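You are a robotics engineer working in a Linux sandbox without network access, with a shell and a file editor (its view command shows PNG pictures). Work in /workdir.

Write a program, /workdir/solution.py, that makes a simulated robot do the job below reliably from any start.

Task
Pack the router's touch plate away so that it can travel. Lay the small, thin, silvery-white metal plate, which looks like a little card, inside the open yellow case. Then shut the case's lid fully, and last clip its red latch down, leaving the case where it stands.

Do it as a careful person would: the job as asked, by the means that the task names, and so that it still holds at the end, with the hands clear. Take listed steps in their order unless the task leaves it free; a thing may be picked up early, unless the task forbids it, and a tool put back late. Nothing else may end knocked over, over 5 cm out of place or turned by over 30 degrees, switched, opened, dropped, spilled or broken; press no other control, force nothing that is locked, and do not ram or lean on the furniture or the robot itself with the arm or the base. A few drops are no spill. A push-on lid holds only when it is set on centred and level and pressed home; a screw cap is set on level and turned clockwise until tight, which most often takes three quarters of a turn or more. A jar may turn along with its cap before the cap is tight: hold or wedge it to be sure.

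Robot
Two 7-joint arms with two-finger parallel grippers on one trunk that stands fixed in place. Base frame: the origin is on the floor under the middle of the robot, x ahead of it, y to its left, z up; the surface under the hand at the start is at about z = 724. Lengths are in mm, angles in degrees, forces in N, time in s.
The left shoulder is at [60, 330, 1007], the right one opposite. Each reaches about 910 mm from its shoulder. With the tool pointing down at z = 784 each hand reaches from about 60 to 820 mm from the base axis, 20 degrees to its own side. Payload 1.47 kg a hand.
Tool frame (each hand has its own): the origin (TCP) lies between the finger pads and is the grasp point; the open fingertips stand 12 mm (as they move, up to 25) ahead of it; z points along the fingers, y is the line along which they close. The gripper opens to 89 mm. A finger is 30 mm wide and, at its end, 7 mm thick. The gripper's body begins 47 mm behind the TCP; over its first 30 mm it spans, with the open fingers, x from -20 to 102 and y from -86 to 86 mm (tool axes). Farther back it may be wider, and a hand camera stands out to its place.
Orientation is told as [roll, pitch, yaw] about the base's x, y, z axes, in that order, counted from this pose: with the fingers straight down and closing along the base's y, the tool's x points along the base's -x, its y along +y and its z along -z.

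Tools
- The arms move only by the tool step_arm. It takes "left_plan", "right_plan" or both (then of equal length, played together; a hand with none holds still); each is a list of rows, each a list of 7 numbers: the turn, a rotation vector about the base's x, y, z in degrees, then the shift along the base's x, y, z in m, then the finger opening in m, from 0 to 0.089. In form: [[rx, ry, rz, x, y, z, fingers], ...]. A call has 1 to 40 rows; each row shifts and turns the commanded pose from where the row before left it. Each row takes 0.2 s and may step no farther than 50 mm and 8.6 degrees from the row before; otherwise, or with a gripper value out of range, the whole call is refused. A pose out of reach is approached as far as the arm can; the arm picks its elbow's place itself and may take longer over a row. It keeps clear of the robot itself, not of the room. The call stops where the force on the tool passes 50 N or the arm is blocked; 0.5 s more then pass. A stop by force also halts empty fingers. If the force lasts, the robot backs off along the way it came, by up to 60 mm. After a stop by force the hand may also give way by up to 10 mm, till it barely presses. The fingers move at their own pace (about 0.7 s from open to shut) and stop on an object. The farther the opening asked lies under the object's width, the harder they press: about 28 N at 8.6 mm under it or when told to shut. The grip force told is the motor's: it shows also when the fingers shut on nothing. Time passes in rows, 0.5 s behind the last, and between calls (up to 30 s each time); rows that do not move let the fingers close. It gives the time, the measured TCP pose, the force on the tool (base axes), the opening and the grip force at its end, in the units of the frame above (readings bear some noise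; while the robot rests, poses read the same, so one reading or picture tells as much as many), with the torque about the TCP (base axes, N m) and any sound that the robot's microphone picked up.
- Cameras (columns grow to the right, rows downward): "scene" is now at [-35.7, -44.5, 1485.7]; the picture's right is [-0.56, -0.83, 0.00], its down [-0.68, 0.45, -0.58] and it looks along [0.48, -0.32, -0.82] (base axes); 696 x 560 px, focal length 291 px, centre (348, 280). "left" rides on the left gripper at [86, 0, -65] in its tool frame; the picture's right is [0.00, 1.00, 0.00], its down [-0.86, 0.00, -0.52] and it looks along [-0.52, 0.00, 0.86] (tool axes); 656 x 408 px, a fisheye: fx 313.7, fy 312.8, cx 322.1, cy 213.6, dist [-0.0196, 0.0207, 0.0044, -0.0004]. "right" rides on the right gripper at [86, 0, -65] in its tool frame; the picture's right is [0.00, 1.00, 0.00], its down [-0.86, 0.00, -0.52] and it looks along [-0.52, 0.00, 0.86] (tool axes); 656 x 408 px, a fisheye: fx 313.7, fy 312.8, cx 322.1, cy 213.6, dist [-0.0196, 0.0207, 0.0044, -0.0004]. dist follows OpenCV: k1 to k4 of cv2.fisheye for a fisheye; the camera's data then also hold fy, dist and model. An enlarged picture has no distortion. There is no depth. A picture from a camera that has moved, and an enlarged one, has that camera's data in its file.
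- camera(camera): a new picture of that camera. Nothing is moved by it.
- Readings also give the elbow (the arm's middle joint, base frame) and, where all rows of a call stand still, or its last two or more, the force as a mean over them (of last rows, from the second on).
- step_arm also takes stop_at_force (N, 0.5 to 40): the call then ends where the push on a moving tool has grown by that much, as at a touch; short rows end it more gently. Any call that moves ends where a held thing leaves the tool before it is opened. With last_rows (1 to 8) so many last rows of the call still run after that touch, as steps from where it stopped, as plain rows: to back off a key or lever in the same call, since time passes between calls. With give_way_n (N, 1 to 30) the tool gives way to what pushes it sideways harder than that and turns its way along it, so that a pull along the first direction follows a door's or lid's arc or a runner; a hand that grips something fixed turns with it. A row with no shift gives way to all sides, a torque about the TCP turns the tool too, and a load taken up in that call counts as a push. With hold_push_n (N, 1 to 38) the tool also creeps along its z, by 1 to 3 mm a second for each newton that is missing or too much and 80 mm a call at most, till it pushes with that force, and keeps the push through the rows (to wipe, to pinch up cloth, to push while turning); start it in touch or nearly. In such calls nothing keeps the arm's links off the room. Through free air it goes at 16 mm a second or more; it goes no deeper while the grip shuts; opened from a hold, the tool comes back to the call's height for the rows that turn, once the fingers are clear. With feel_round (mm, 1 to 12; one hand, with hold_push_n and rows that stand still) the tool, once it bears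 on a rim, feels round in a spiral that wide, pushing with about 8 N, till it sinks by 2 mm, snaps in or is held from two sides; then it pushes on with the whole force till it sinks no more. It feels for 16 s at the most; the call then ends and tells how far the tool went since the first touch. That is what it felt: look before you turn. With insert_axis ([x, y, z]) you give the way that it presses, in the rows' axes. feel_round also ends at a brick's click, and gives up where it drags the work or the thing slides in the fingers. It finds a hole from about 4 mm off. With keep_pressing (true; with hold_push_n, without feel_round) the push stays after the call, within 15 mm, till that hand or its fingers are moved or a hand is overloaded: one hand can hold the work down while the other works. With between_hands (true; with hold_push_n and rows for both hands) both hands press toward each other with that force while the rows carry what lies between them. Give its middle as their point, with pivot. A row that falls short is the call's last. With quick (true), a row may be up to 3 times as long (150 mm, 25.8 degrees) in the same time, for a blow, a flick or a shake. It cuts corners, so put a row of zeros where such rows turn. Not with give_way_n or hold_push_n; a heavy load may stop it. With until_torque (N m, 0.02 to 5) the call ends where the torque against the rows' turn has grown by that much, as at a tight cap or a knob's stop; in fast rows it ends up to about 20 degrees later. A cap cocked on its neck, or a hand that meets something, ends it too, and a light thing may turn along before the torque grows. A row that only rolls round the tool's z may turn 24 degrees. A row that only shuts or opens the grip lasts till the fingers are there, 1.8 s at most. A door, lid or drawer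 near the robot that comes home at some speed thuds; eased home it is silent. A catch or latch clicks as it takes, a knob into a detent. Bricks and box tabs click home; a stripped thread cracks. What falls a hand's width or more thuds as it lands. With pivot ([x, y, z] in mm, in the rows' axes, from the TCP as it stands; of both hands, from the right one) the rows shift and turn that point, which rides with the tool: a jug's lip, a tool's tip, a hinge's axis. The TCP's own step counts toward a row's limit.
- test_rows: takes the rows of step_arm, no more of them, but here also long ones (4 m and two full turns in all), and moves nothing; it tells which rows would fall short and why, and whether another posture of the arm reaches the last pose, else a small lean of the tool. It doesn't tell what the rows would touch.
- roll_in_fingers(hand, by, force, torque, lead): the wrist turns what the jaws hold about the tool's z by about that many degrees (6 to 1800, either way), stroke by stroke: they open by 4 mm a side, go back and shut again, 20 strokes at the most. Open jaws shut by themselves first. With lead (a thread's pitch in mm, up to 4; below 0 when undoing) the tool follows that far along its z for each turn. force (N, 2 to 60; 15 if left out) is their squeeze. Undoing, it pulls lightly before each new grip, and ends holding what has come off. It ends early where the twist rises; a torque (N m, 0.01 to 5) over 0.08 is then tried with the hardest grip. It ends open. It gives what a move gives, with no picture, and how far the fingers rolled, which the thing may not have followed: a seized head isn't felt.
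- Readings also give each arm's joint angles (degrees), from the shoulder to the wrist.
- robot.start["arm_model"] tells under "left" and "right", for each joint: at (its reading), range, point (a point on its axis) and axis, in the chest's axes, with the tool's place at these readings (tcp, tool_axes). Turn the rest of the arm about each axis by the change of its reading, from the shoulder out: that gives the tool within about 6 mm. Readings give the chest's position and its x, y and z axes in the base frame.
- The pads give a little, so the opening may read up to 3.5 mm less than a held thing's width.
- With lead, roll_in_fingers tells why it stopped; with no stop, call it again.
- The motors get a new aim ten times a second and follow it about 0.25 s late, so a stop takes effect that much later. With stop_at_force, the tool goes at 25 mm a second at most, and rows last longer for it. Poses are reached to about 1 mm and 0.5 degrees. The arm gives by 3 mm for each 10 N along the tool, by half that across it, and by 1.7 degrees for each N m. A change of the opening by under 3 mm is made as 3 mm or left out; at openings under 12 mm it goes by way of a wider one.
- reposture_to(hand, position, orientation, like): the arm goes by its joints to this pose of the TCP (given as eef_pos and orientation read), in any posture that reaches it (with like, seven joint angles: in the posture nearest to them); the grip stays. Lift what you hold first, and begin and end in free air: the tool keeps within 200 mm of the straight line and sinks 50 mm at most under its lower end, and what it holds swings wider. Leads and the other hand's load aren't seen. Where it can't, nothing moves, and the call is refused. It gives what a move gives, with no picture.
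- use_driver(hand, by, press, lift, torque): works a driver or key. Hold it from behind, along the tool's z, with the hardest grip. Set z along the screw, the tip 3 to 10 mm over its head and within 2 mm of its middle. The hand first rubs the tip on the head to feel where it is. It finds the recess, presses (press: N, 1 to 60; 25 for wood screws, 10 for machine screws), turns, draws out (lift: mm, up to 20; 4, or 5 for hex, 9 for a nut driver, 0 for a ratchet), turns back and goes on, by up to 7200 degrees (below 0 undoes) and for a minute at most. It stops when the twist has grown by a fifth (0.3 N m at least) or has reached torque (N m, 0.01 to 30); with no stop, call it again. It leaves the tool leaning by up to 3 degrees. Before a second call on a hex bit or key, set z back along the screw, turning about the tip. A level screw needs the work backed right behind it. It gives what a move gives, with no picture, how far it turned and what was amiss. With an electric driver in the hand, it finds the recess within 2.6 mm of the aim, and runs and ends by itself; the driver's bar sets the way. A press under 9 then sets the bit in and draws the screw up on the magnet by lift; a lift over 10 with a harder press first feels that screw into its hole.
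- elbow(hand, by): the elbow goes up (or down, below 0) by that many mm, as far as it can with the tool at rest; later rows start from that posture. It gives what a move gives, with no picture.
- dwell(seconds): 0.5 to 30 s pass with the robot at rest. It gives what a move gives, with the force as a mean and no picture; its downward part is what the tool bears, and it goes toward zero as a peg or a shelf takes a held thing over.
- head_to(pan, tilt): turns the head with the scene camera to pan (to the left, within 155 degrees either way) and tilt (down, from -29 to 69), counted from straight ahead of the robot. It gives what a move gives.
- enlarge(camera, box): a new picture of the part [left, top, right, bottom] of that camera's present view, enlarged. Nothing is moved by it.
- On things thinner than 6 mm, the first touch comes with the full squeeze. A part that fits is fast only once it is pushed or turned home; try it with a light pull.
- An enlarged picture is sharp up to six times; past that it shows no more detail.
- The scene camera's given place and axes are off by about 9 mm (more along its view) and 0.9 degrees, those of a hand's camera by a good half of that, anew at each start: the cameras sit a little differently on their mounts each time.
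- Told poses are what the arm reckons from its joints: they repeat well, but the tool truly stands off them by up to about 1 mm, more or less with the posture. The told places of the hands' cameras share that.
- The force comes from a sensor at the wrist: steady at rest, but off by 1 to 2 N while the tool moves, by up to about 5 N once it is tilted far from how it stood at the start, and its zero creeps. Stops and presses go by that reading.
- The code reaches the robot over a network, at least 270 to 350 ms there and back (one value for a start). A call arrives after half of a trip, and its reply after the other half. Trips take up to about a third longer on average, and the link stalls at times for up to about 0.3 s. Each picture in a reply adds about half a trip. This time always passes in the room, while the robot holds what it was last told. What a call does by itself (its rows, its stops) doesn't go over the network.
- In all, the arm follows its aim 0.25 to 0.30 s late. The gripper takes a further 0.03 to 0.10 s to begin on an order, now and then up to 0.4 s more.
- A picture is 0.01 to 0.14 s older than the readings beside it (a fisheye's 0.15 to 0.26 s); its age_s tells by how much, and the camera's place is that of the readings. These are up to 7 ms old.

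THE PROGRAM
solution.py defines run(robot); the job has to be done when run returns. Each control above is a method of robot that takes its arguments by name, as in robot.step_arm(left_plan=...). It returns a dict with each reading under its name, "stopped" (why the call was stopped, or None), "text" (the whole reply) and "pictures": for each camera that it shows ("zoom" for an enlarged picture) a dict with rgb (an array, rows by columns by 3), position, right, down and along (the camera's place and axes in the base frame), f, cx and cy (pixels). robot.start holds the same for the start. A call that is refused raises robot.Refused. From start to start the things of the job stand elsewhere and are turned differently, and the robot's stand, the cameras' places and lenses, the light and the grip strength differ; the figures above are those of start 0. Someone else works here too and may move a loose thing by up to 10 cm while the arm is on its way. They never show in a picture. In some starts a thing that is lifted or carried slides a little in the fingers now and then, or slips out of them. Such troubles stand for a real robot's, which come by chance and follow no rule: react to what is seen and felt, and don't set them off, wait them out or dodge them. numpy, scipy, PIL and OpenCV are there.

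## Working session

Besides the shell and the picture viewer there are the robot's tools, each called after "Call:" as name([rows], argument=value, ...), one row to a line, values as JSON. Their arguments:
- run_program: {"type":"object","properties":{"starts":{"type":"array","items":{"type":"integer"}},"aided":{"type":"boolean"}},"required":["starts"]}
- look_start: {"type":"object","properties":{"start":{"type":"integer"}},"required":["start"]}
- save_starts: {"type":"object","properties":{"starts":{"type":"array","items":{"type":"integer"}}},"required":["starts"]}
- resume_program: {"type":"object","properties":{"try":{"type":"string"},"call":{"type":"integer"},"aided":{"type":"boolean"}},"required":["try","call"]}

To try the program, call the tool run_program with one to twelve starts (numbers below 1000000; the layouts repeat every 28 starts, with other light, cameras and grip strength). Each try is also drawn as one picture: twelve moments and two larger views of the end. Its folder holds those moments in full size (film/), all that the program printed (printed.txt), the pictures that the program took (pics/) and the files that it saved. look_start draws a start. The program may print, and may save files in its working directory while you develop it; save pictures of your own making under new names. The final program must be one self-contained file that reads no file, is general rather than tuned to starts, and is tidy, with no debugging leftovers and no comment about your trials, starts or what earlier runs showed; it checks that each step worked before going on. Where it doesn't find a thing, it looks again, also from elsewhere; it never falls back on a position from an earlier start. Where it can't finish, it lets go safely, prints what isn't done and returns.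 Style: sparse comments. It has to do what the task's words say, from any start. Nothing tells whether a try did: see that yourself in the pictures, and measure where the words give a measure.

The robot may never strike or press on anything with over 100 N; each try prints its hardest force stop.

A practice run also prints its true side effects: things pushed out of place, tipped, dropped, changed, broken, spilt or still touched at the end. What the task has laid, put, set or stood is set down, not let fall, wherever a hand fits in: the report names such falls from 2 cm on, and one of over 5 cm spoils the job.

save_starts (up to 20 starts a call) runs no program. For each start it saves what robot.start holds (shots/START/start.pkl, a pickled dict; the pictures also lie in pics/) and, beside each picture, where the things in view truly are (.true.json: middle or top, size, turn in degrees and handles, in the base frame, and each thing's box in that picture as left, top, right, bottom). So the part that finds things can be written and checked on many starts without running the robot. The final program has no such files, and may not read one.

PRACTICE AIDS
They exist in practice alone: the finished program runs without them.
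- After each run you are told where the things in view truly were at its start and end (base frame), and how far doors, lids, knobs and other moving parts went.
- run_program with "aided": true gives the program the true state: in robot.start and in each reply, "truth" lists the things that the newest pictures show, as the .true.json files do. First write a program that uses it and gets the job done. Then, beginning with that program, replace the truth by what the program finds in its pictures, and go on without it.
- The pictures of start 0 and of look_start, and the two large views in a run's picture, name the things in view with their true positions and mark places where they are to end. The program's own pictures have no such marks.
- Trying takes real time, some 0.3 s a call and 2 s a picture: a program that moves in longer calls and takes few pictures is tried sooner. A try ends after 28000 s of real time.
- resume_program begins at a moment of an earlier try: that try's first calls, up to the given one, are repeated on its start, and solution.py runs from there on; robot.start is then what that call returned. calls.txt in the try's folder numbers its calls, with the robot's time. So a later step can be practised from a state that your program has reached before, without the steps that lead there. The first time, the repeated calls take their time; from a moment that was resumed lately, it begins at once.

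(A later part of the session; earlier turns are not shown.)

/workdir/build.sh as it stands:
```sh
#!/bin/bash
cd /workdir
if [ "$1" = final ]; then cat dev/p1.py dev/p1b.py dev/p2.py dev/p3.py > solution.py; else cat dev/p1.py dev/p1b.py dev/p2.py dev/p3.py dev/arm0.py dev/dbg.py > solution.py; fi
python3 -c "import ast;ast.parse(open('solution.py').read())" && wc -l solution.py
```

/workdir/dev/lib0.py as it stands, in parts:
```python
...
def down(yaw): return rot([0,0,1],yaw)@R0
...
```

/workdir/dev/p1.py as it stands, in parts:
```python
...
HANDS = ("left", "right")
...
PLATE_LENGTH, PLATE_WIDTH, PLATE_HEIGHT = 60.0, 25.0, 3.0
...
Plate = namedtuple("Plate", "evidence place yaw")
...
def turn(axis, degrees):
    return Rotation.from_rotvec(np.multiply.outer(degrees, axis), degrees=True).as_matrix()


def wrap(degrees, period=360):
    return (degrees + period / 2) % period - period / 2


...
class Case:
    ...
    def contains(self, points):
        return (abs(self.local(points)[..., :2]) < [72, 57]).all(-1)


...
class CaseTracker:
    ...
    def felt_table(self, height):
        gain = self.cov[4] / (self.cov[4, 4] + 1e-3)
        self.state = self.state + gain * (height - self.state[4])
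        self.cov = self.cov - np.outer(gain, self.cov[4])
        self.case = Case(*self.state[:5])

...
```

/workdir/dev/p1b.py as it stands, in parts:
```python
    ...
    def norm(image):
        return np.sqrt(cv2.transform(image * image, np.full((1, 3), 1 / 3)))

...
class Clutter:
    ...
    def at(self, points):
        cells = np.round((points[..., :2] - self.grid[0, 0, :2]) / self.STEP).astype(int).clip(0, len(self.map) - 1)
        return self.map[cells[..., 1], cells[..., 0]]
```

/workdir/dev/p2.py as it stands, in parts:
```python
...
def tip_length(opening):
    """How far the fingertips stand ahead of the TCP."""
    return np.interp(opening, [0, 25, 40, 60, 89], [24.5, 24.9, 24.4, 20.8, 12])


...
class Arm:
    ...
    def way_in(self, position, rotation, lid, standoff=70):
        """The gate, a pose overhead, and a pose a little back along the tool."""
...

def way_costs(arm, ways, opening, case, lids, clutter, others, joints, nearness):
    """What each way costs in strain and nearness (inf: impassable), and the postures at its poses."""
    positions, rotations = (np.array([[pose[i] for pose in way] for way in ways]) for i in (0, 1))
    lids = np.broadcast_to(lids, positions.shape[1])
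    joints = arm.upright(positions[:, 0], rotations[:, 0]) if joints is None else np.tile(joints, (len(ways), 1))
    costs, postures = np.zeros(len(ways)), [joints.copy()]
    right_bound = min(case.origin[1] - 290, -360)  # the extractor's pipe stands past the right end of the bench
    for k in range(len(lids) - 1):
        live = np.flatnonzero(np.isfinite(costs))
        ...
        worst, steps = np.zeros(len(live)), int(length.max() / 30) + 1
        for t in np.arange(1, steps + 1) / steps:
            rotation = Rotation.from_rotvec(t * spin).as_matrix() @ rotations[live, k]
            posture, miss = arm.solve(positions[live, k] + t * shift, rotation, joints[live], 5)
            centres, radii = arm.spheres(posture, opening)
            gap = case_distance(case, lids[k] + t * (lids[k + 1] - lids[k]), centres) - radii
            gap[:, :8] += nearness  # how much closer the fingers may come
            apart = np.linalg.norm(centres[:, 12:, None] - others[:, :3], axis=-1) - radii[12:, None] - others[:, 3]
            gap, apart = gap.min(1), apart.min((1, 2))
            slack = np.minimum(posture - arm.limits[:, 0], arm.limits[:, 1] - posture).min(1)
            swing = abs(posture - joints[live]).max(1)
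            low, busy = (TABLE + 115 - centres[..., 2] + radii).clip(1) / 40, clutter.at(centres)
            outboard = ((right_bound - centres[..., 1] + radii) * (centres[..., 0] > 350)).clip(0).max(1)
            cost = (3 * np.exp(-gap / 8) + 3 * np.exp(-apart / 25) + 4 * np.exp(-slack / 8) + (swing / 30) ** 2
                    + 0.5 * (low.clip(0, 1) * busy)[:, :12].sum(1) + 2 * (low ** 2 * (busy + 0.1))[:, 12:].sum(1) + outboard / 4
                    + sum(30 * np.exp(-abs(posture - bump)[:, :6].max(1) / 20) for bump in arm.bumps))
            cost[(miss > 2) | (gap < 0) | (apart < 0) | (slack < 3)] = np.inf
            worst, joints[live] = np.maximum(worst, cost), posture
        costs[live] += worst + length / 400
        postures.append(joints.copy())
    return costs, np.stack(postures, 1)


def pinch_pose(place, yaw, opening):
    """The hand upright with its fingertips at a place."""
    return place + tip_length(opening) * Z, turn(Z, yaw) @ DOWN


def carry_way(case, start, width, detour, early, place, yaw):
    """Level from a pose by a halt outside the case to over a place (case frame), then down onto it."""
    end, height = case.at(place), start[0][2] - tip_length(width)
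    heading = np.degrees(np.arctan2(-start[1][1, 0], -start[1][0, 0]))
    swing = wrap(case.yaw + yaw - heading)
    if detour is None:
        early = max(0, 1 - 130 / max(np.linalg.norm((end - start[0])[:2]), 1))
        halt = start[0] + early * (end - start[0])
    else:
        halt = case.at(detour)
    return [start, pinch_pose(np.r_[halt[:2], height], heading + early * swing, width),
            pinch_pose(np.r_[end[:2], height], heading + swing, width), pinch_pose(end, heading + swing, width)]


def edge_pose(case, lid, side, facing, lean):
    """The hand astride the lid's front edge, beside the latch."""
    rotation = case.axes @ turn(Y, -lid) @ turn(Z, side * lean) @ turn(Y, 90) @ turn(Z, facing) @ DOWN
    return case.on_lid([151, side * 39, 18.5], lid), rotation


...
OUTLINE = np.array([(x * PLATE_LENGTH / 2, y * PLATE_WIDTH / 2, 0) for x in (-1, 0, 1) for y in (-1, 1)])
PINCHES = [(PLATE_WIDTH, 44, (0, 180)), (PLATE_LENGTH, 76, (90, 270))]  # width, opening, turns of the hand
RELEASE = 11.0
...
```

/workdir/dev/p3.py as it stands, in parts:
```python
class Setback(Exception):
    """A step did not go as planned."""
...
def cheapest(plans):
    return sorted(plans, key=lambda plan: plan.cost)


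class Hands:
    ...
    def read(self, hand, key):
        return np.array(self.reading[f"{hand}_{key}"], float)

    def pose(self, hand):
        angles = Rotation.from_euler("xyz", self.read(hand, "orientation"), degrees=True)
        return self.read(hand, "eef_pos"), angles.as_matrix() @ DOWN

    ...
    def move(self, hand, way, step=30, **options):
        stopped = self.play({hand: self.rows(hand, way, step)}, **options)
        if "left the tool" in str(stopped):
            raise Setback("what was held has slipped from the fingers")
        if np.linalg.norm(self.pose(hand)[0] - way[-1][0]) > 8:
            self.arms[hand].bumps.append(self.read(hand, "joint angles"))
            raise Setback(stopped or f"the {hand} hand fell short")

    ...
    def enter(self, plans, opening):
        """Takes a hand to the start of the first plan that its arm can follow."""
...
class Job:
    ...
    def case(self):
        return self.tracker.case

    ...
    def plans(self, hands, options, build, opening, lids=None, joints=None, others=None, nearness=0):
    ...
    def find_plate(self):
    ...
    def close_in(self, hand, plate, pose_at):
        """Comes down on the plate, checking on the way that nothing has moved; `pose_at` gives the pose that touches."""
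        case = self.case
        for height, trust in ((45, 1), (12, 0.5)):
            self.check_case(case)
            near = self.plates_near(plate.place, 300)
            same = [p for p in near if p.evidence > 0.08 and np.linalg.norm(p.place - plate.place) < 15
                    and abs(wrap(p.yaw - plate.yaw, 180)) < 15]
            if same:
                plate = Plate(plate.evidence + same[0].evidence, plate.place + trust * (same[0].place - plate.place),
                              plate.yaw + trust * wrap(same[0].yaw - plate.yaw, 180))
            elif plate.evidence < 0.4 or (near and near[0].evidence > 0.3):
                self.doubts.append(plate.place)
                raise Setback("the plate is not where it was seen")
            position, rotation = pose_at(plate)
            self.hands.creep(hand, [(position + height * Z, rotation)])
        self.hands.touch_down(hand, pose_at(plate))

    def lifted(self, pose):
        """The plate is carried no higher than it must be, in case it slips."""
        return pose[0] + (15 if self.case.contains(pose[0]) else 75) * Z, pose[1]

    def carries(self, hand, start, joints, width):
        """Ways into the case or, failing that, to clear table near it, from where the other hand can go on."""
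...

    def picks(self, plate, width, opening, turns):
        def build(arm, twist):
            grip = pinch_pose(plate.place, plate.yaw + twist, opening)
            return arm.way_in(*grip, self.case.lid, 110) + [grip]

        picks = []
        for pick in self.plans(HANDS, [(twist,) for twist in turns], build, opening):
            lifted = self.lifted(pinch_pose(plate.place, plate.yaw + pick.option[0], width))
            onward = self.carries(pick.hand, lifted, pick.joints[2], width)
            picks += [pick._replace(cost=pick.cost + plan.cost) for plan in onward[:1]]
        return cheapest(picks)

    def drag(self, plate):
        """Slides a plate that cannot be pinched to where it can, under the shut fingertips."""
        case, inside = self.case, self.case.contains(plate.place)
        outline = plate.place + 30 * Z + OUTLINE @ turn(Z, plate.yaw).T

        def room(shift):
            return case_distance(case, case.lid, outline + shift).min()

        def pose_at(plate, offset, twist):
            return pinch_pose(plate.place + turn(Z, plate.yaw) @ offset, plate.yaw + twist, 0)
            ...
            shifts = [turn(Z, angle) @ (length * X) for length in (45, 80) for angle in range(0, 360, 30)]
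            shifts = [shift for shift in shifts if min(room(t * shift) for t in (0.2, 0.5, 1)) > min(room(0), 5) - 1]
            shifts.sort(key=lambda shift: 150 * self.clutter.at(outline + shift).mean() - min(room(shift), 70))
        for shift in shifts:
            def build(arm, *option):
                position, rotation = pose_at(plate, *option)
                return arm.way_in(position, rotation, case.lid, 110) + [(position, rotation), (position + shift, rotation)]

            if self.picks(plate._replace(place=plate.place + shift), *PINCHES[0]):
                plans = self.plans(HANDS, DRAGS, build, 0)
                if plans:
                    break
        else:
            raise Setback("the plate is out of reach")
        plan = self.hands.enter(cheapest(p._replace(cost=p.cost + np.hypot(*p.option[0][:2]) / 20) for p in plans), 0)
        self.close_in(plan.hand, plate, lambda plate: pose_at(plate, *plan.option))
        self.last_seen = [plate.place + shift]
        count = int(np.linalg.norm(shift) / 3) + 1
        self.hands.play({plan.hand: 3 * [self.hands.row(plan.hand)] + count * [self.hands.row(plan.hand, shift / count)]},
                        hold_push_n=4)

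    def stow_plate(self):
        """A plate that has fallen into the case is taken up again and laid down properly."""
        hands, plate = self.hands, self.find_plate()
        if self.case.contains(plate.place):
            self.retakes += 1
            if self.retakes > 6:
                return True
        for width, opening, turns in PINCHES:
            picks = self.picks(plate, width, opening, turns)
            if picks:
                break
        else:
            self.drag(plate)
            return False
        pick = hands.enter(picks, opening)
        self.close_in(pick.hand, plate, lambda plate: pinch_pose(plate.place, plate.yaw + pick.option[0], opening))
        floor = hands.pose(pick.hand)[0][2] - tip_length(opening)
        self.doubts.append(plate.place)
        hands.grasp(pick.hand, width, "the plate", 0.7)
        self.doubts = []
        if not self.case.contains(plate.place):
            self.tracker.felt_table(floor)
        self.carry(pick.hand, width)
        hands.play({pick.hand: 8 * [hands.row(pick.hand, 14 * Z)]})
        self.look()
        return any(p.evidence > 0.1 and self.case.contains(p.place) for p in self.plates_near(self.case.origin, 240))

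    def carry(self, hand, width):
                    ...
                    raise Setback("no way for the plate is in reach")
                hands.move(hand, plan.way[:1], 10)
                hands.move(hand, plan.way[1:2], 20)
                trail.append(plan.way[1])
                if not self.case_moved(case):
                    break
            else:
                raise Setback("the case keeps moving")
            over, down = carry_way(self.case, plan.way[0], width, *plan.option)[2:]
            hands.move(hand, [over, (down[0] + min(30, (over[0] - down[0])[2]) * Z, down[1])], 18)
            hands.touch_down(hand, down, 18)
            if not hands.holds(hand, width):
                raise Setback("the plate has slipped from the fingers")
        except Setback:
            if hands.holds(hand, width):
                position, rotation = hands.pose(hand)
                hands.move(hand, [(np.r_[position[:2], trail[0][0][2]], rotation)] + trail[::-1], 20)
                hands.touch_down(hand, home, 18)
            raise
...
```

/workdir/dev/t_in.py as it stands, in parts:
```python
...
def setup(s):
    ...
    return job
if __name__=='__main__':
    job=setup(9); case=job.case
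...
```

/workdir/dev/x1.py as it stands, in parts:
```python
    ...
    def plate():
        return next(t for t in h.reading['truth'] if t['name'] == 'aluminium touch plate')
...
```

```bash
cd /workdir; cat > tmp/d1.py <<'E'
import sys
exec(open('/workdir/dev/t_in.py').read().split("if __name__")[0])
src=open('/workdir/dev/p2.py').read()
src=src[src.index('def way_costs'):src.index('def pinch_pose')]
src=src.replace("            gap, apart = gap.min(1), apart.min((1, 2))","            which=gap.argmin(1); gap, apart = gap.min(1), apart.min((1, 2))")
src=src.replace("            worst, joints[live] =","            [print('   ',arm.side,k,round(t,2),i,'miss',miss[i].round(1),'gap',gap[i].round(),which[i],'apart',apart[i].round(),'slack',slack[i].round(),posture[i]) for i in range(len(live)) if np.isinf(cost[i]) and np.isfinite(worst[i])]\n            worst, joints[live] =")
exec(src)
job=setup(9); case=job.case
pl=Plate(1,case.at([20,0,4]),90)
for width,opening,turns in PINCHES:
    def build(arm, twist):
        grip = pinch_pose(pl.place, pl.yaw + twist, opening)
        return arm.way_in(*grip, case.lid, 110) + [grip]
    print(width,[(p.hand,p.option,round(p.cost)) for p in job.plans(HANDS,[(t,) for t in turns],build,opening)])
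E
python3 tmp/d1.py
```

```text
    1.0 1 0.4 0 miss 4.1 gap 154.0 20 apart 135.0 slack 2.0 [ 49.  60.   0.  24.  -0.  95. -41.]
    1.0 1 0.4 1 miss 4.0 gap 165.0 3 apart 135.0 slack 2.0 [ 49.  60.   0.  24.  -0.  95. 139.]
    -1.0 2 1.0 0 miss 0.0 gap -7.0 21 apart 207.0 slack 68.0 [  5.  31.   0. 113.   0.  36.  95.]
    -1.0 2 1.0 1 miss 0.0 gap -2.0 10 apart 207.0 slack 68.0 [  5.  31.   0. 113.   0.  36. -85.]
25.0 []
    1.0 1 0.4 0 miss 3.4 gap 168.0 1 apart 135.0 slack 3.0 [49. 60.  0. 25. -0. 95. 49.]
    1.0 1 0.4 1 miss 3.4 gap 168.0 2 apart 135.0 slack 3.0 [  49.   60.    0.   25.   -0.   95. -131.]
    -1.0 0 0.09 1 miss 0.0 gap 255.0 2 apart 205.0 slack 0.0 [   5.  -45.    0.  137.    0.   88. -175.]
    -1.0 2 0.75 0 miss 0.0 gap -3.0 4 apart 207.0 slack 68.0 [  5.  29.   0. 113.   0.  38.   5.]
60.0 []
```

```bash
cd /workdir; python3 - <<'E'
import re,glob,ast,numpy as np
for d in sorted(glob.glob('runs/02[12]_*'),key=lambda d:int(d.split('start')[1])):
    out=[]
    for l in open(d+'/printed.txt'):
        if l.startswith(' TOOK'): out.append('T')
        if l.startswith(' PLATES'):
            m=re.match(r' PLATES (\[.*\]) (\(\[.*\))$',l.strip('\n'))
            if not m: continue
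            c=ast.literal_eval(m.group(1)); t=ast.literal_eval(m.group(2))
            tr=[e for e,p,y in c if np.hypot(p[0]-t[0][0],p[1]-t[0][1])<12]; fa=[e for e,p,y in c if np.hypot(p[0]-t[0][0],p[1]-t[0][1])>=12]
            out.append(f"{max(tr,default=0)*100:.0f}/{max(fa,default=0)*100:.0f}"+('i' if t[0][2]>727 else ''))
    print(d[5:],' '.join(out).rstrip(' T'))
E
```

```text
021_start3 89/9 T 125/13 61/3 38/8i
021_start5 27/12 61/12 T 31/11 67/11 T 29/12 61/12 T 24/11 60/11 T 48/17 32/17 31/14 T 49/21 34/18 62/7i
021_start6 65/17 T 81/3 32/9 90/5i
021_start7 38/6 T 67/11 14/11 103/14i
021_start8 103/9 T 76/6 105/1 99/9 T 101/2 57/6 51/9i
021_start9 71/10 T 86/7 40/7 0/6 77/10 T 87/12 53/13 106/8 T 101/3 60/4 112/12 T 101/3 66/2 74/6i
022_start9 72/9 T 90/6 42/10 106/13 T 111/3 61/2 16/9 16/9 24/9 58/9 T 30/5 8/9 113/9 T 97/4 51/4 0/12i 27/12i 0/10i 27/10i 0/11i 25/11i 56/11i 0/11i 26/11i 0/10i 28/10i 0/9i 26/9i 0/9i 30/9i
021_start10 107/6 T 114/1 91/5 116/7 T 118/5 86/11 80/12i
021_start11 39/12 T 97/3 43/3 76/13 T 106/4 83/7 46/8i
022_start12 86/13 T 55/0 39/4 102/12 T 73/4 72/4 97/11 T 80/5 67/6 73/11i
022_start13 93/9 T 117/20 0/19 7/7 29/10 55/10 T 45/10 31/17 38/23i
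022_start14 102/12 T 122/4 82/8 54/13i
022_start15 59/9 T 78/6 34/8 68/7i
022_start16 64/7 T 77/11 55/10 70/9i
022_start17 44/11 T 69/2 59/6 84/13i
022_start18 53/15 T 65/18 52/26 60/14 T 73/8 61/7 76/8i
022_start19 101/13 T 132/3 85/2 85/13 T 120/9 89/18 75/14i
022_start20 115/13 T 128/12 90/2 48/10i
022_start21 75/12 T 77/17 27/17 52/21i
022_start22 38/13 T 59/14 20/9 70/16 T 86/8 36/12 77/4i
```

```bash
cd /workdir; python3 - <<'E'
p='dev/p2.py'; s=open(p).read()
old=s[s.index("def carry_way("):s.index("def edge_pose(")]
new='''def carry_way(case, start, width, detour, early, place, yaw):
    """Level from a pose, by a halt outside the case, till past its rim; then down onto a place (case frame)."""
    end, height = case.at(place), start[0][2] - tip_length(width)
    heading = np.degrees(np.arctan2(-start[1][1, 0], -start[1][0, 0]))
    swing = wrap(case.yaw + yaw - heading)
    if detour is None:
        early = max(0, 1 - 130 / max(np.linalg.norm((end - start[0])[:2]), 1))
        halt = start[0] + early * (end - start[0])
    else:
        halt = case.at(detour)
    line = np.linspace(end, halt, 60)
    clear = case.contains(line[:, None] + OUTLINE * [1.3, 2.1, 1] @ turn(Z, heading + swing).T).all(1)
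    brink = line[max(clear.cumprod().sum() - 1, 0)]
    places = [np.r_[brink[:2], height], np.r_[end[:2], min(height, end[2] + 30)], end]
    return ([start, pinch_pose(np.r_[halt[:2], height], heading + early * swing, width)]
            + [pinch_pose(place, heading + swing, width) for place in places])


'''
s=s.replace(old,new)
s=s.replace("PINCHES = [(PLATE_WIDTH, 44, (0, 180)), (PLATE_LENGTH, 76, (90, 270))]","PINCHES = [(PLATE_WIDTH, 44, (0, 180)), (PLATE_WIDTH, 36, (0, 180)), (PLATE_LENGTH, 76, (90, 270))]")
open(p,'w').write(s)
p='dev/p3.py'; s=open(p).read()
s=s.replace('''            over, down = carry_way(self.case, plan.way[0], width, *plan.option)[2:]
            hands.move(hand, [over, (down[0] + min(30, (over[0] - down[0])[2]) * Z, down[1])], 18)
''','''            *onward, down = carry_way(self.case, plan.way[0], width, *plan.option)[2:]
            hands.move(hand, onward, 22)
''')
s=s.replace("(15 if self.case.contains(pose[0]) else 75)","(15 if self.case.contains(pose[0]) else 72)")
s=s.replace('''            elif plate.evidence < 0.4 or (near and near[0].evidence > 0.3):
''','''            if plate.evidence < 0.4 or (near and not same and near[0].evidence > 0.3):
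''')
s=s.replace('''        """Slides a plate that cannot be pinched to where it can, under the shut fingertips."""''','''        """Slides a plate that cannot be pinched to where it can, under the shut fingertips; False if there is no way."""''')
s=s.replace('''            if self.picks(plate._replace(place=plate.place + shift), *PINCHES[0]):
''','''            if self.picks(plate._replace(place=plate.place + shift)):
''')
s=s.replace('''        else:
            raise Setback("the plate is out of reach")
        plan = self.hands.enter(cheapest(p._replace''','''        else:
            return False
        plan = self.hands.enter(cheapest(p._replace''')
s=s.replace('''                        hold_push_n=4)

''','''                        hold_push_n=4)
        return True

''')
old=s[s.index("    def picks("):s.index("    def drag(")]
new='''    def picks(self, plate):
        """Plans for the best kind of pinch that can take the plate and carry it on."""
        def build(arm, width, opening, twist):
            grip = pinch_pose(plate.place, plate.yaw + twist, opening)
            return arm.way_in(*grip, self.case.lid, 110) + [grip]

        for width, opening, twists in PINCHES:
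            picks = []
            for pick in self.plans(HANDS, [(width, opening, twist) for twist in twists], build, opening):
                lifted = self.lifted(pinch_pose(plate.place, plate.yaw + pick.option[2], width))
                onward = self.carries(pick.hand, lifted, pick.joints[2], width)
                picks += [pick._replace(cost=pick.cost + plan.cost) for plan in onward[:1]]
            if picks:
                return cheapest(picks)
        return []

'''
s=s.replace(old,new)
old=s[s.index("        hands, plate = self.hands, self.find_plate()"):s.index("        floor = hands.pose(pick.hand)")]
new='''        hands, plate = self.hands, self.find_plate()
        inside, picks = self.case.contains(plate.place), self.picks(plate)
        self.retakes += inside
        if not picks and self.retakes <= 5 and self.drag(plate):
            return False
        if inside and plate.evidence > 0.2 and (not picks or self.retakes > 5):
            print("The plate fell into the case and could not be laid down again; it is left lying there.")
            return True
        if not picks:
            self.doubts.append(plate.place)
            raise Setback("the plate is out of reach")
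        width, opening, _ = picks[0].option
        pick = hands.enter(picks, opening)
        self.close_in(pick.hand, plate, lambda plate: pinch_pose(plate.place, plate.yaw + pick.option[2], opening))
'''
s=s.replace(old,new)
s=s.replace('''        if not self.case.contains(plate.place):
            self.tracker.felt_table(floor)''','''        if not inside:
            self.tracker.felt_table(floor)''')
open(p,'w').write(s)
E
timeout 570 python3 dev/t_plan.py $(seq 0 27) | sed 's/ pipe=[0-9]\{3\}//g'
```

```text
== 0 [394.0, -252.0] 157.0 | l (25.0, 44, 0) c=45 n=3 | r (-1, 90, 15) c=7 n=12 | r (0, 40, 12) c=11 n=24 | r (0, 8, 0) c=31 n=12 | l (0, 8, -10) c=11 n=26
== 1 [399.0, -3.0] -58.0 | l (25.0, 44, 180) c=46 n=4 | l (1, 270, 15) c=7 n=17 | r (0, 40, 0) c=9 n=50 | l (0, 8, -10) c=27 n=13 | r (0, 15, 0) c=8 n=57
== 2 [311.0, 42.0] 122.0 | l (25.0, 44, 180) c=37 n=3 | r (-1, 90, 15) c=7 n=18 | r (0, 10, 12) c=7 n=39 | r (0, 8, 0) c=30 n=12 | l (0, 8, -20) c=11 n=8
== 3 [620.0, -92.0] -119.0 | l (25.0, 44, 0) c=39 n=4 | l (-1, 270, 15) c=8 n=3 | l (180, 10, 12) c=8 n=19 | l (0, 8, 0) c=31 n=12 | r (0, 15, 10) c=11 n=48
== 4 [348.0, -23.0] -37.0 | r (25.0, 44, 180) c=44 n=1 | l (1, 270, 15) c=7 n=15 | r (0, 50, -12) c=12 n=32 | l (0, 8, 0) c=27 n=20 | r (0, 15, -10) c=6 n=57
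== 5 [575.0, -247.0] -139.0 | r (25.0, 44, 180) c=43 n=4 | r (-1, 90, 30) c=8 n=6 | r (0, 70, 0) c=15 n=6 | l (0, 15, 20) c=28 n=2 | r (0, 15, 0) c=8 n=41
== 6 [358.0, -114.0] -121.0 | l (25.0, 44, 180) c=45 n=4 | r (-1, 270, 15) c=7 n=17 | l (0, 10, 0) c=7 n=36 | l (0, 8, 10) c=32 n=12 | r (0, 15, 20) c=13 n=22
== 7 [272.0, -260.0] -94.0 | l (25.0, 44, 0) c=42 n=4 | r (1, 270, 15) c=7 n=7 | r (0, 10, -12) c=8 n=38 | l (0, 15, 0) c=46 n=11 | r (0, 8, 10) c=27 n=34
== 8 [486.0, -148.0] 111.0 | l (25.0, 44, 0) c=42 n=4 | r (1, 90, 15) c=7 n=5 | r (0, 50, 0) c=9 n=59 | r (0, 8, 0) c=24 n=12 | l (0, 15, -10) c=6 n=31
== 9 [593.0, -303.0] 90.0 | l (25.0, 44, 0) c=125 n=1 | r (1, 90, 15) c=7 n=4 | r (0, 50, 0) c=9 n=55 | r (0, 8, -10) c=24 n=12 | l (0, 8, 10) c=5 n=32
== 10 [572.0, -123.0] 111.0 | l (25.0, 44, 180) c=39 n=4 | r (1, 90, 15) c=7 n=4 | r (0, 50, 0) c=10 n=51 | r (0, 15, -20) c=44 n=12 | l (0, 8, 0) c=27 n=34
== 11 [442.0, -71.0] -120.0 | l (25.0, 44, 0) c=40 n=4 | l (-1, 270, 15) c=7 n=10 | l (0, 10, 0) c=7 n=53 | l (0, 8, 10) c=30 n=12 | r (0, 15, 10) c=10 n=37
== 12 [349.0, -139.0] 175.0 | l (25.0, 44, 0) c=39 n=4 | r (-1, 90, 15) c=7 n=16 | r (0, 40, 12) c=11 n=29 | l (0, 8, 20) c=36 n=24 | r (0, 8, -10) c=17 n=28
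== 13 [624.0, -188.0] 68.0 | r (25.0, 44, 0) c=42 n=4 | r (1, 90, 15) c=7 n=7 | r (180, 30, -24) c=12 n=20 | r (0, 15, -20) c=33 n=12 | l (0, 8, 10) c=19 n=24
== 14 [554.0, -179.0] -86.0 | l (25.0, 44, 180) c=39 n=4 | r (-1, 270, 15) c=7 n=8 | r (0, 30, 0) c=8 n=47 | l (30, 25, 20) c=43 n=12 | r (0, 8, 0) c=27 n=57
== 15 [374.0, -167.0] -33.0 | l (25.0, 44, 0) c=44 n=4 | r (1, 270, 15) c=7 n=13 | r (0, 50, -12) c=10 n=36 | l (0, 8, 0) c=31 n=11 | r (0, 15, 0) c=10 n=57
== 16 [562.0, -254.0] 72.0 | r (25.0, 44, 0) c=45 n=4 | r (1, 90, 15) c=7 n=5 | r (180, 40, -12) c=8 n=46 | r (0, 8, -10) c=26 n=12 | l (0, 8, 10) c=9 n=35
== 17 [309.0, -43.0] 45.0 | l (25.0, 44, 0) c=38 n=4 | r (-1, 90, 30) c=8 n=12 | l (0, 60, 24) c=14 n=21 | r (0, 8, -10) c=35 n=8 | l (0, 8, 10) c=8 n=57
== 18 [304.0, -13.0] 74.0 | r (25.0, 44, 0) c=39 n=4 | r (-1, 90, 15) c=7 n=16 | r (180, 10, 24) c=10 n=51 | r (0, 8, 10) c=25 n=7 | l (0, 15, -10) c=6 n=54
== 19 [510.0, -210.0] -70.0 | r (25.0, 44, 180) c=45 n=4 | r (-1, 270, 15) c=7 n=5 | r (0, 10, 0) c=6 n=62 | l (0, 25, 10) c=38 n=12 | r (0, 8, 10) c=25 n=57
== 20 [528.0, -84.0] 110.0 | r (25.0, 44, 180) c=42 n=4 | r (1, 90, 15) c=7 n=5 | r (0, 50, 12) c=10 n=61 | r (0, 15, -20) c=28 n=12 | l (0, 8, 10) c=11 n=41
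== 21 [468.0, -24.0] -27.0 | l (25.0, 44, 180) c=44 n=4 | l (1, 270, 15) c=7 n=17 | r (180, 40, 0) c=9 n=46 | l (0, 25, 10) c=30 n=23 | r (0, 25, -10) c=16 n=43
== 22 [300.0, 128.0] 166.0 | r (25.0, 44, 0) c=38 n=2 | l (1, 270, 15) c=7 n=17 | r (0, 10, -12) c=9 n=17 | r (0, 8, 0) c=66 n=12 | l (0, 8, 10) c=47 n=8
== 23 [592.0, -70.0] -75.0 | l (25.0, 44, 180) c=40 n=4 | r (-1, 270, 15) c=7 n=7 | r (0, 30, 12) c=9 n=36 | l (0, 15, 10) c=42 n=12 | r (0, 8, 10) c=33 n=57
== 24 [586.0, -133.0] 108.0 | r (25.0, 44, 180) c=47 n=3 | r (1, 90, 15) c=7 n=4 | r (0, 50, 0) c=10 n=48 | r (0, 8, -10) c=36 n=12 | l (0, 8, 10) c=19 n=47
== 25 [372.0, -149.0] 25.0 | r (25.0, 44, 0) c=39 n=4 | r (1, 90, 15) c=8 n=15 | r (180, 50, -24) c=15 n=12 | l (0, 8, -10) c=39 n=14 | r (0, 25, -10) c=16 n=57
== 26 [535.0, -178.0] 95.0 | l (25.0, 44, 180) c=38 n=4 | r (1, 90, 15) c=7 n=5 | r (0, 50, 0) c=9 n=63 | r (0, 15, -20) c=34 n=12 | l (0, 8, 10) c=17 n=49
== 27 [467.0, -118.0] 111.0 | r (60.0, 76, 90) c=46 n=2 | r (1, 90, 15) c=7 n=6 | r (0, 50, 0) c=9 n=63 | r (0, 15, -20) c=26 n=12 | l (-30, 15, 10) c=8 n=31
```

```bash
cd /workdir; ./build.sh
```

```text
1099 solution.py
```

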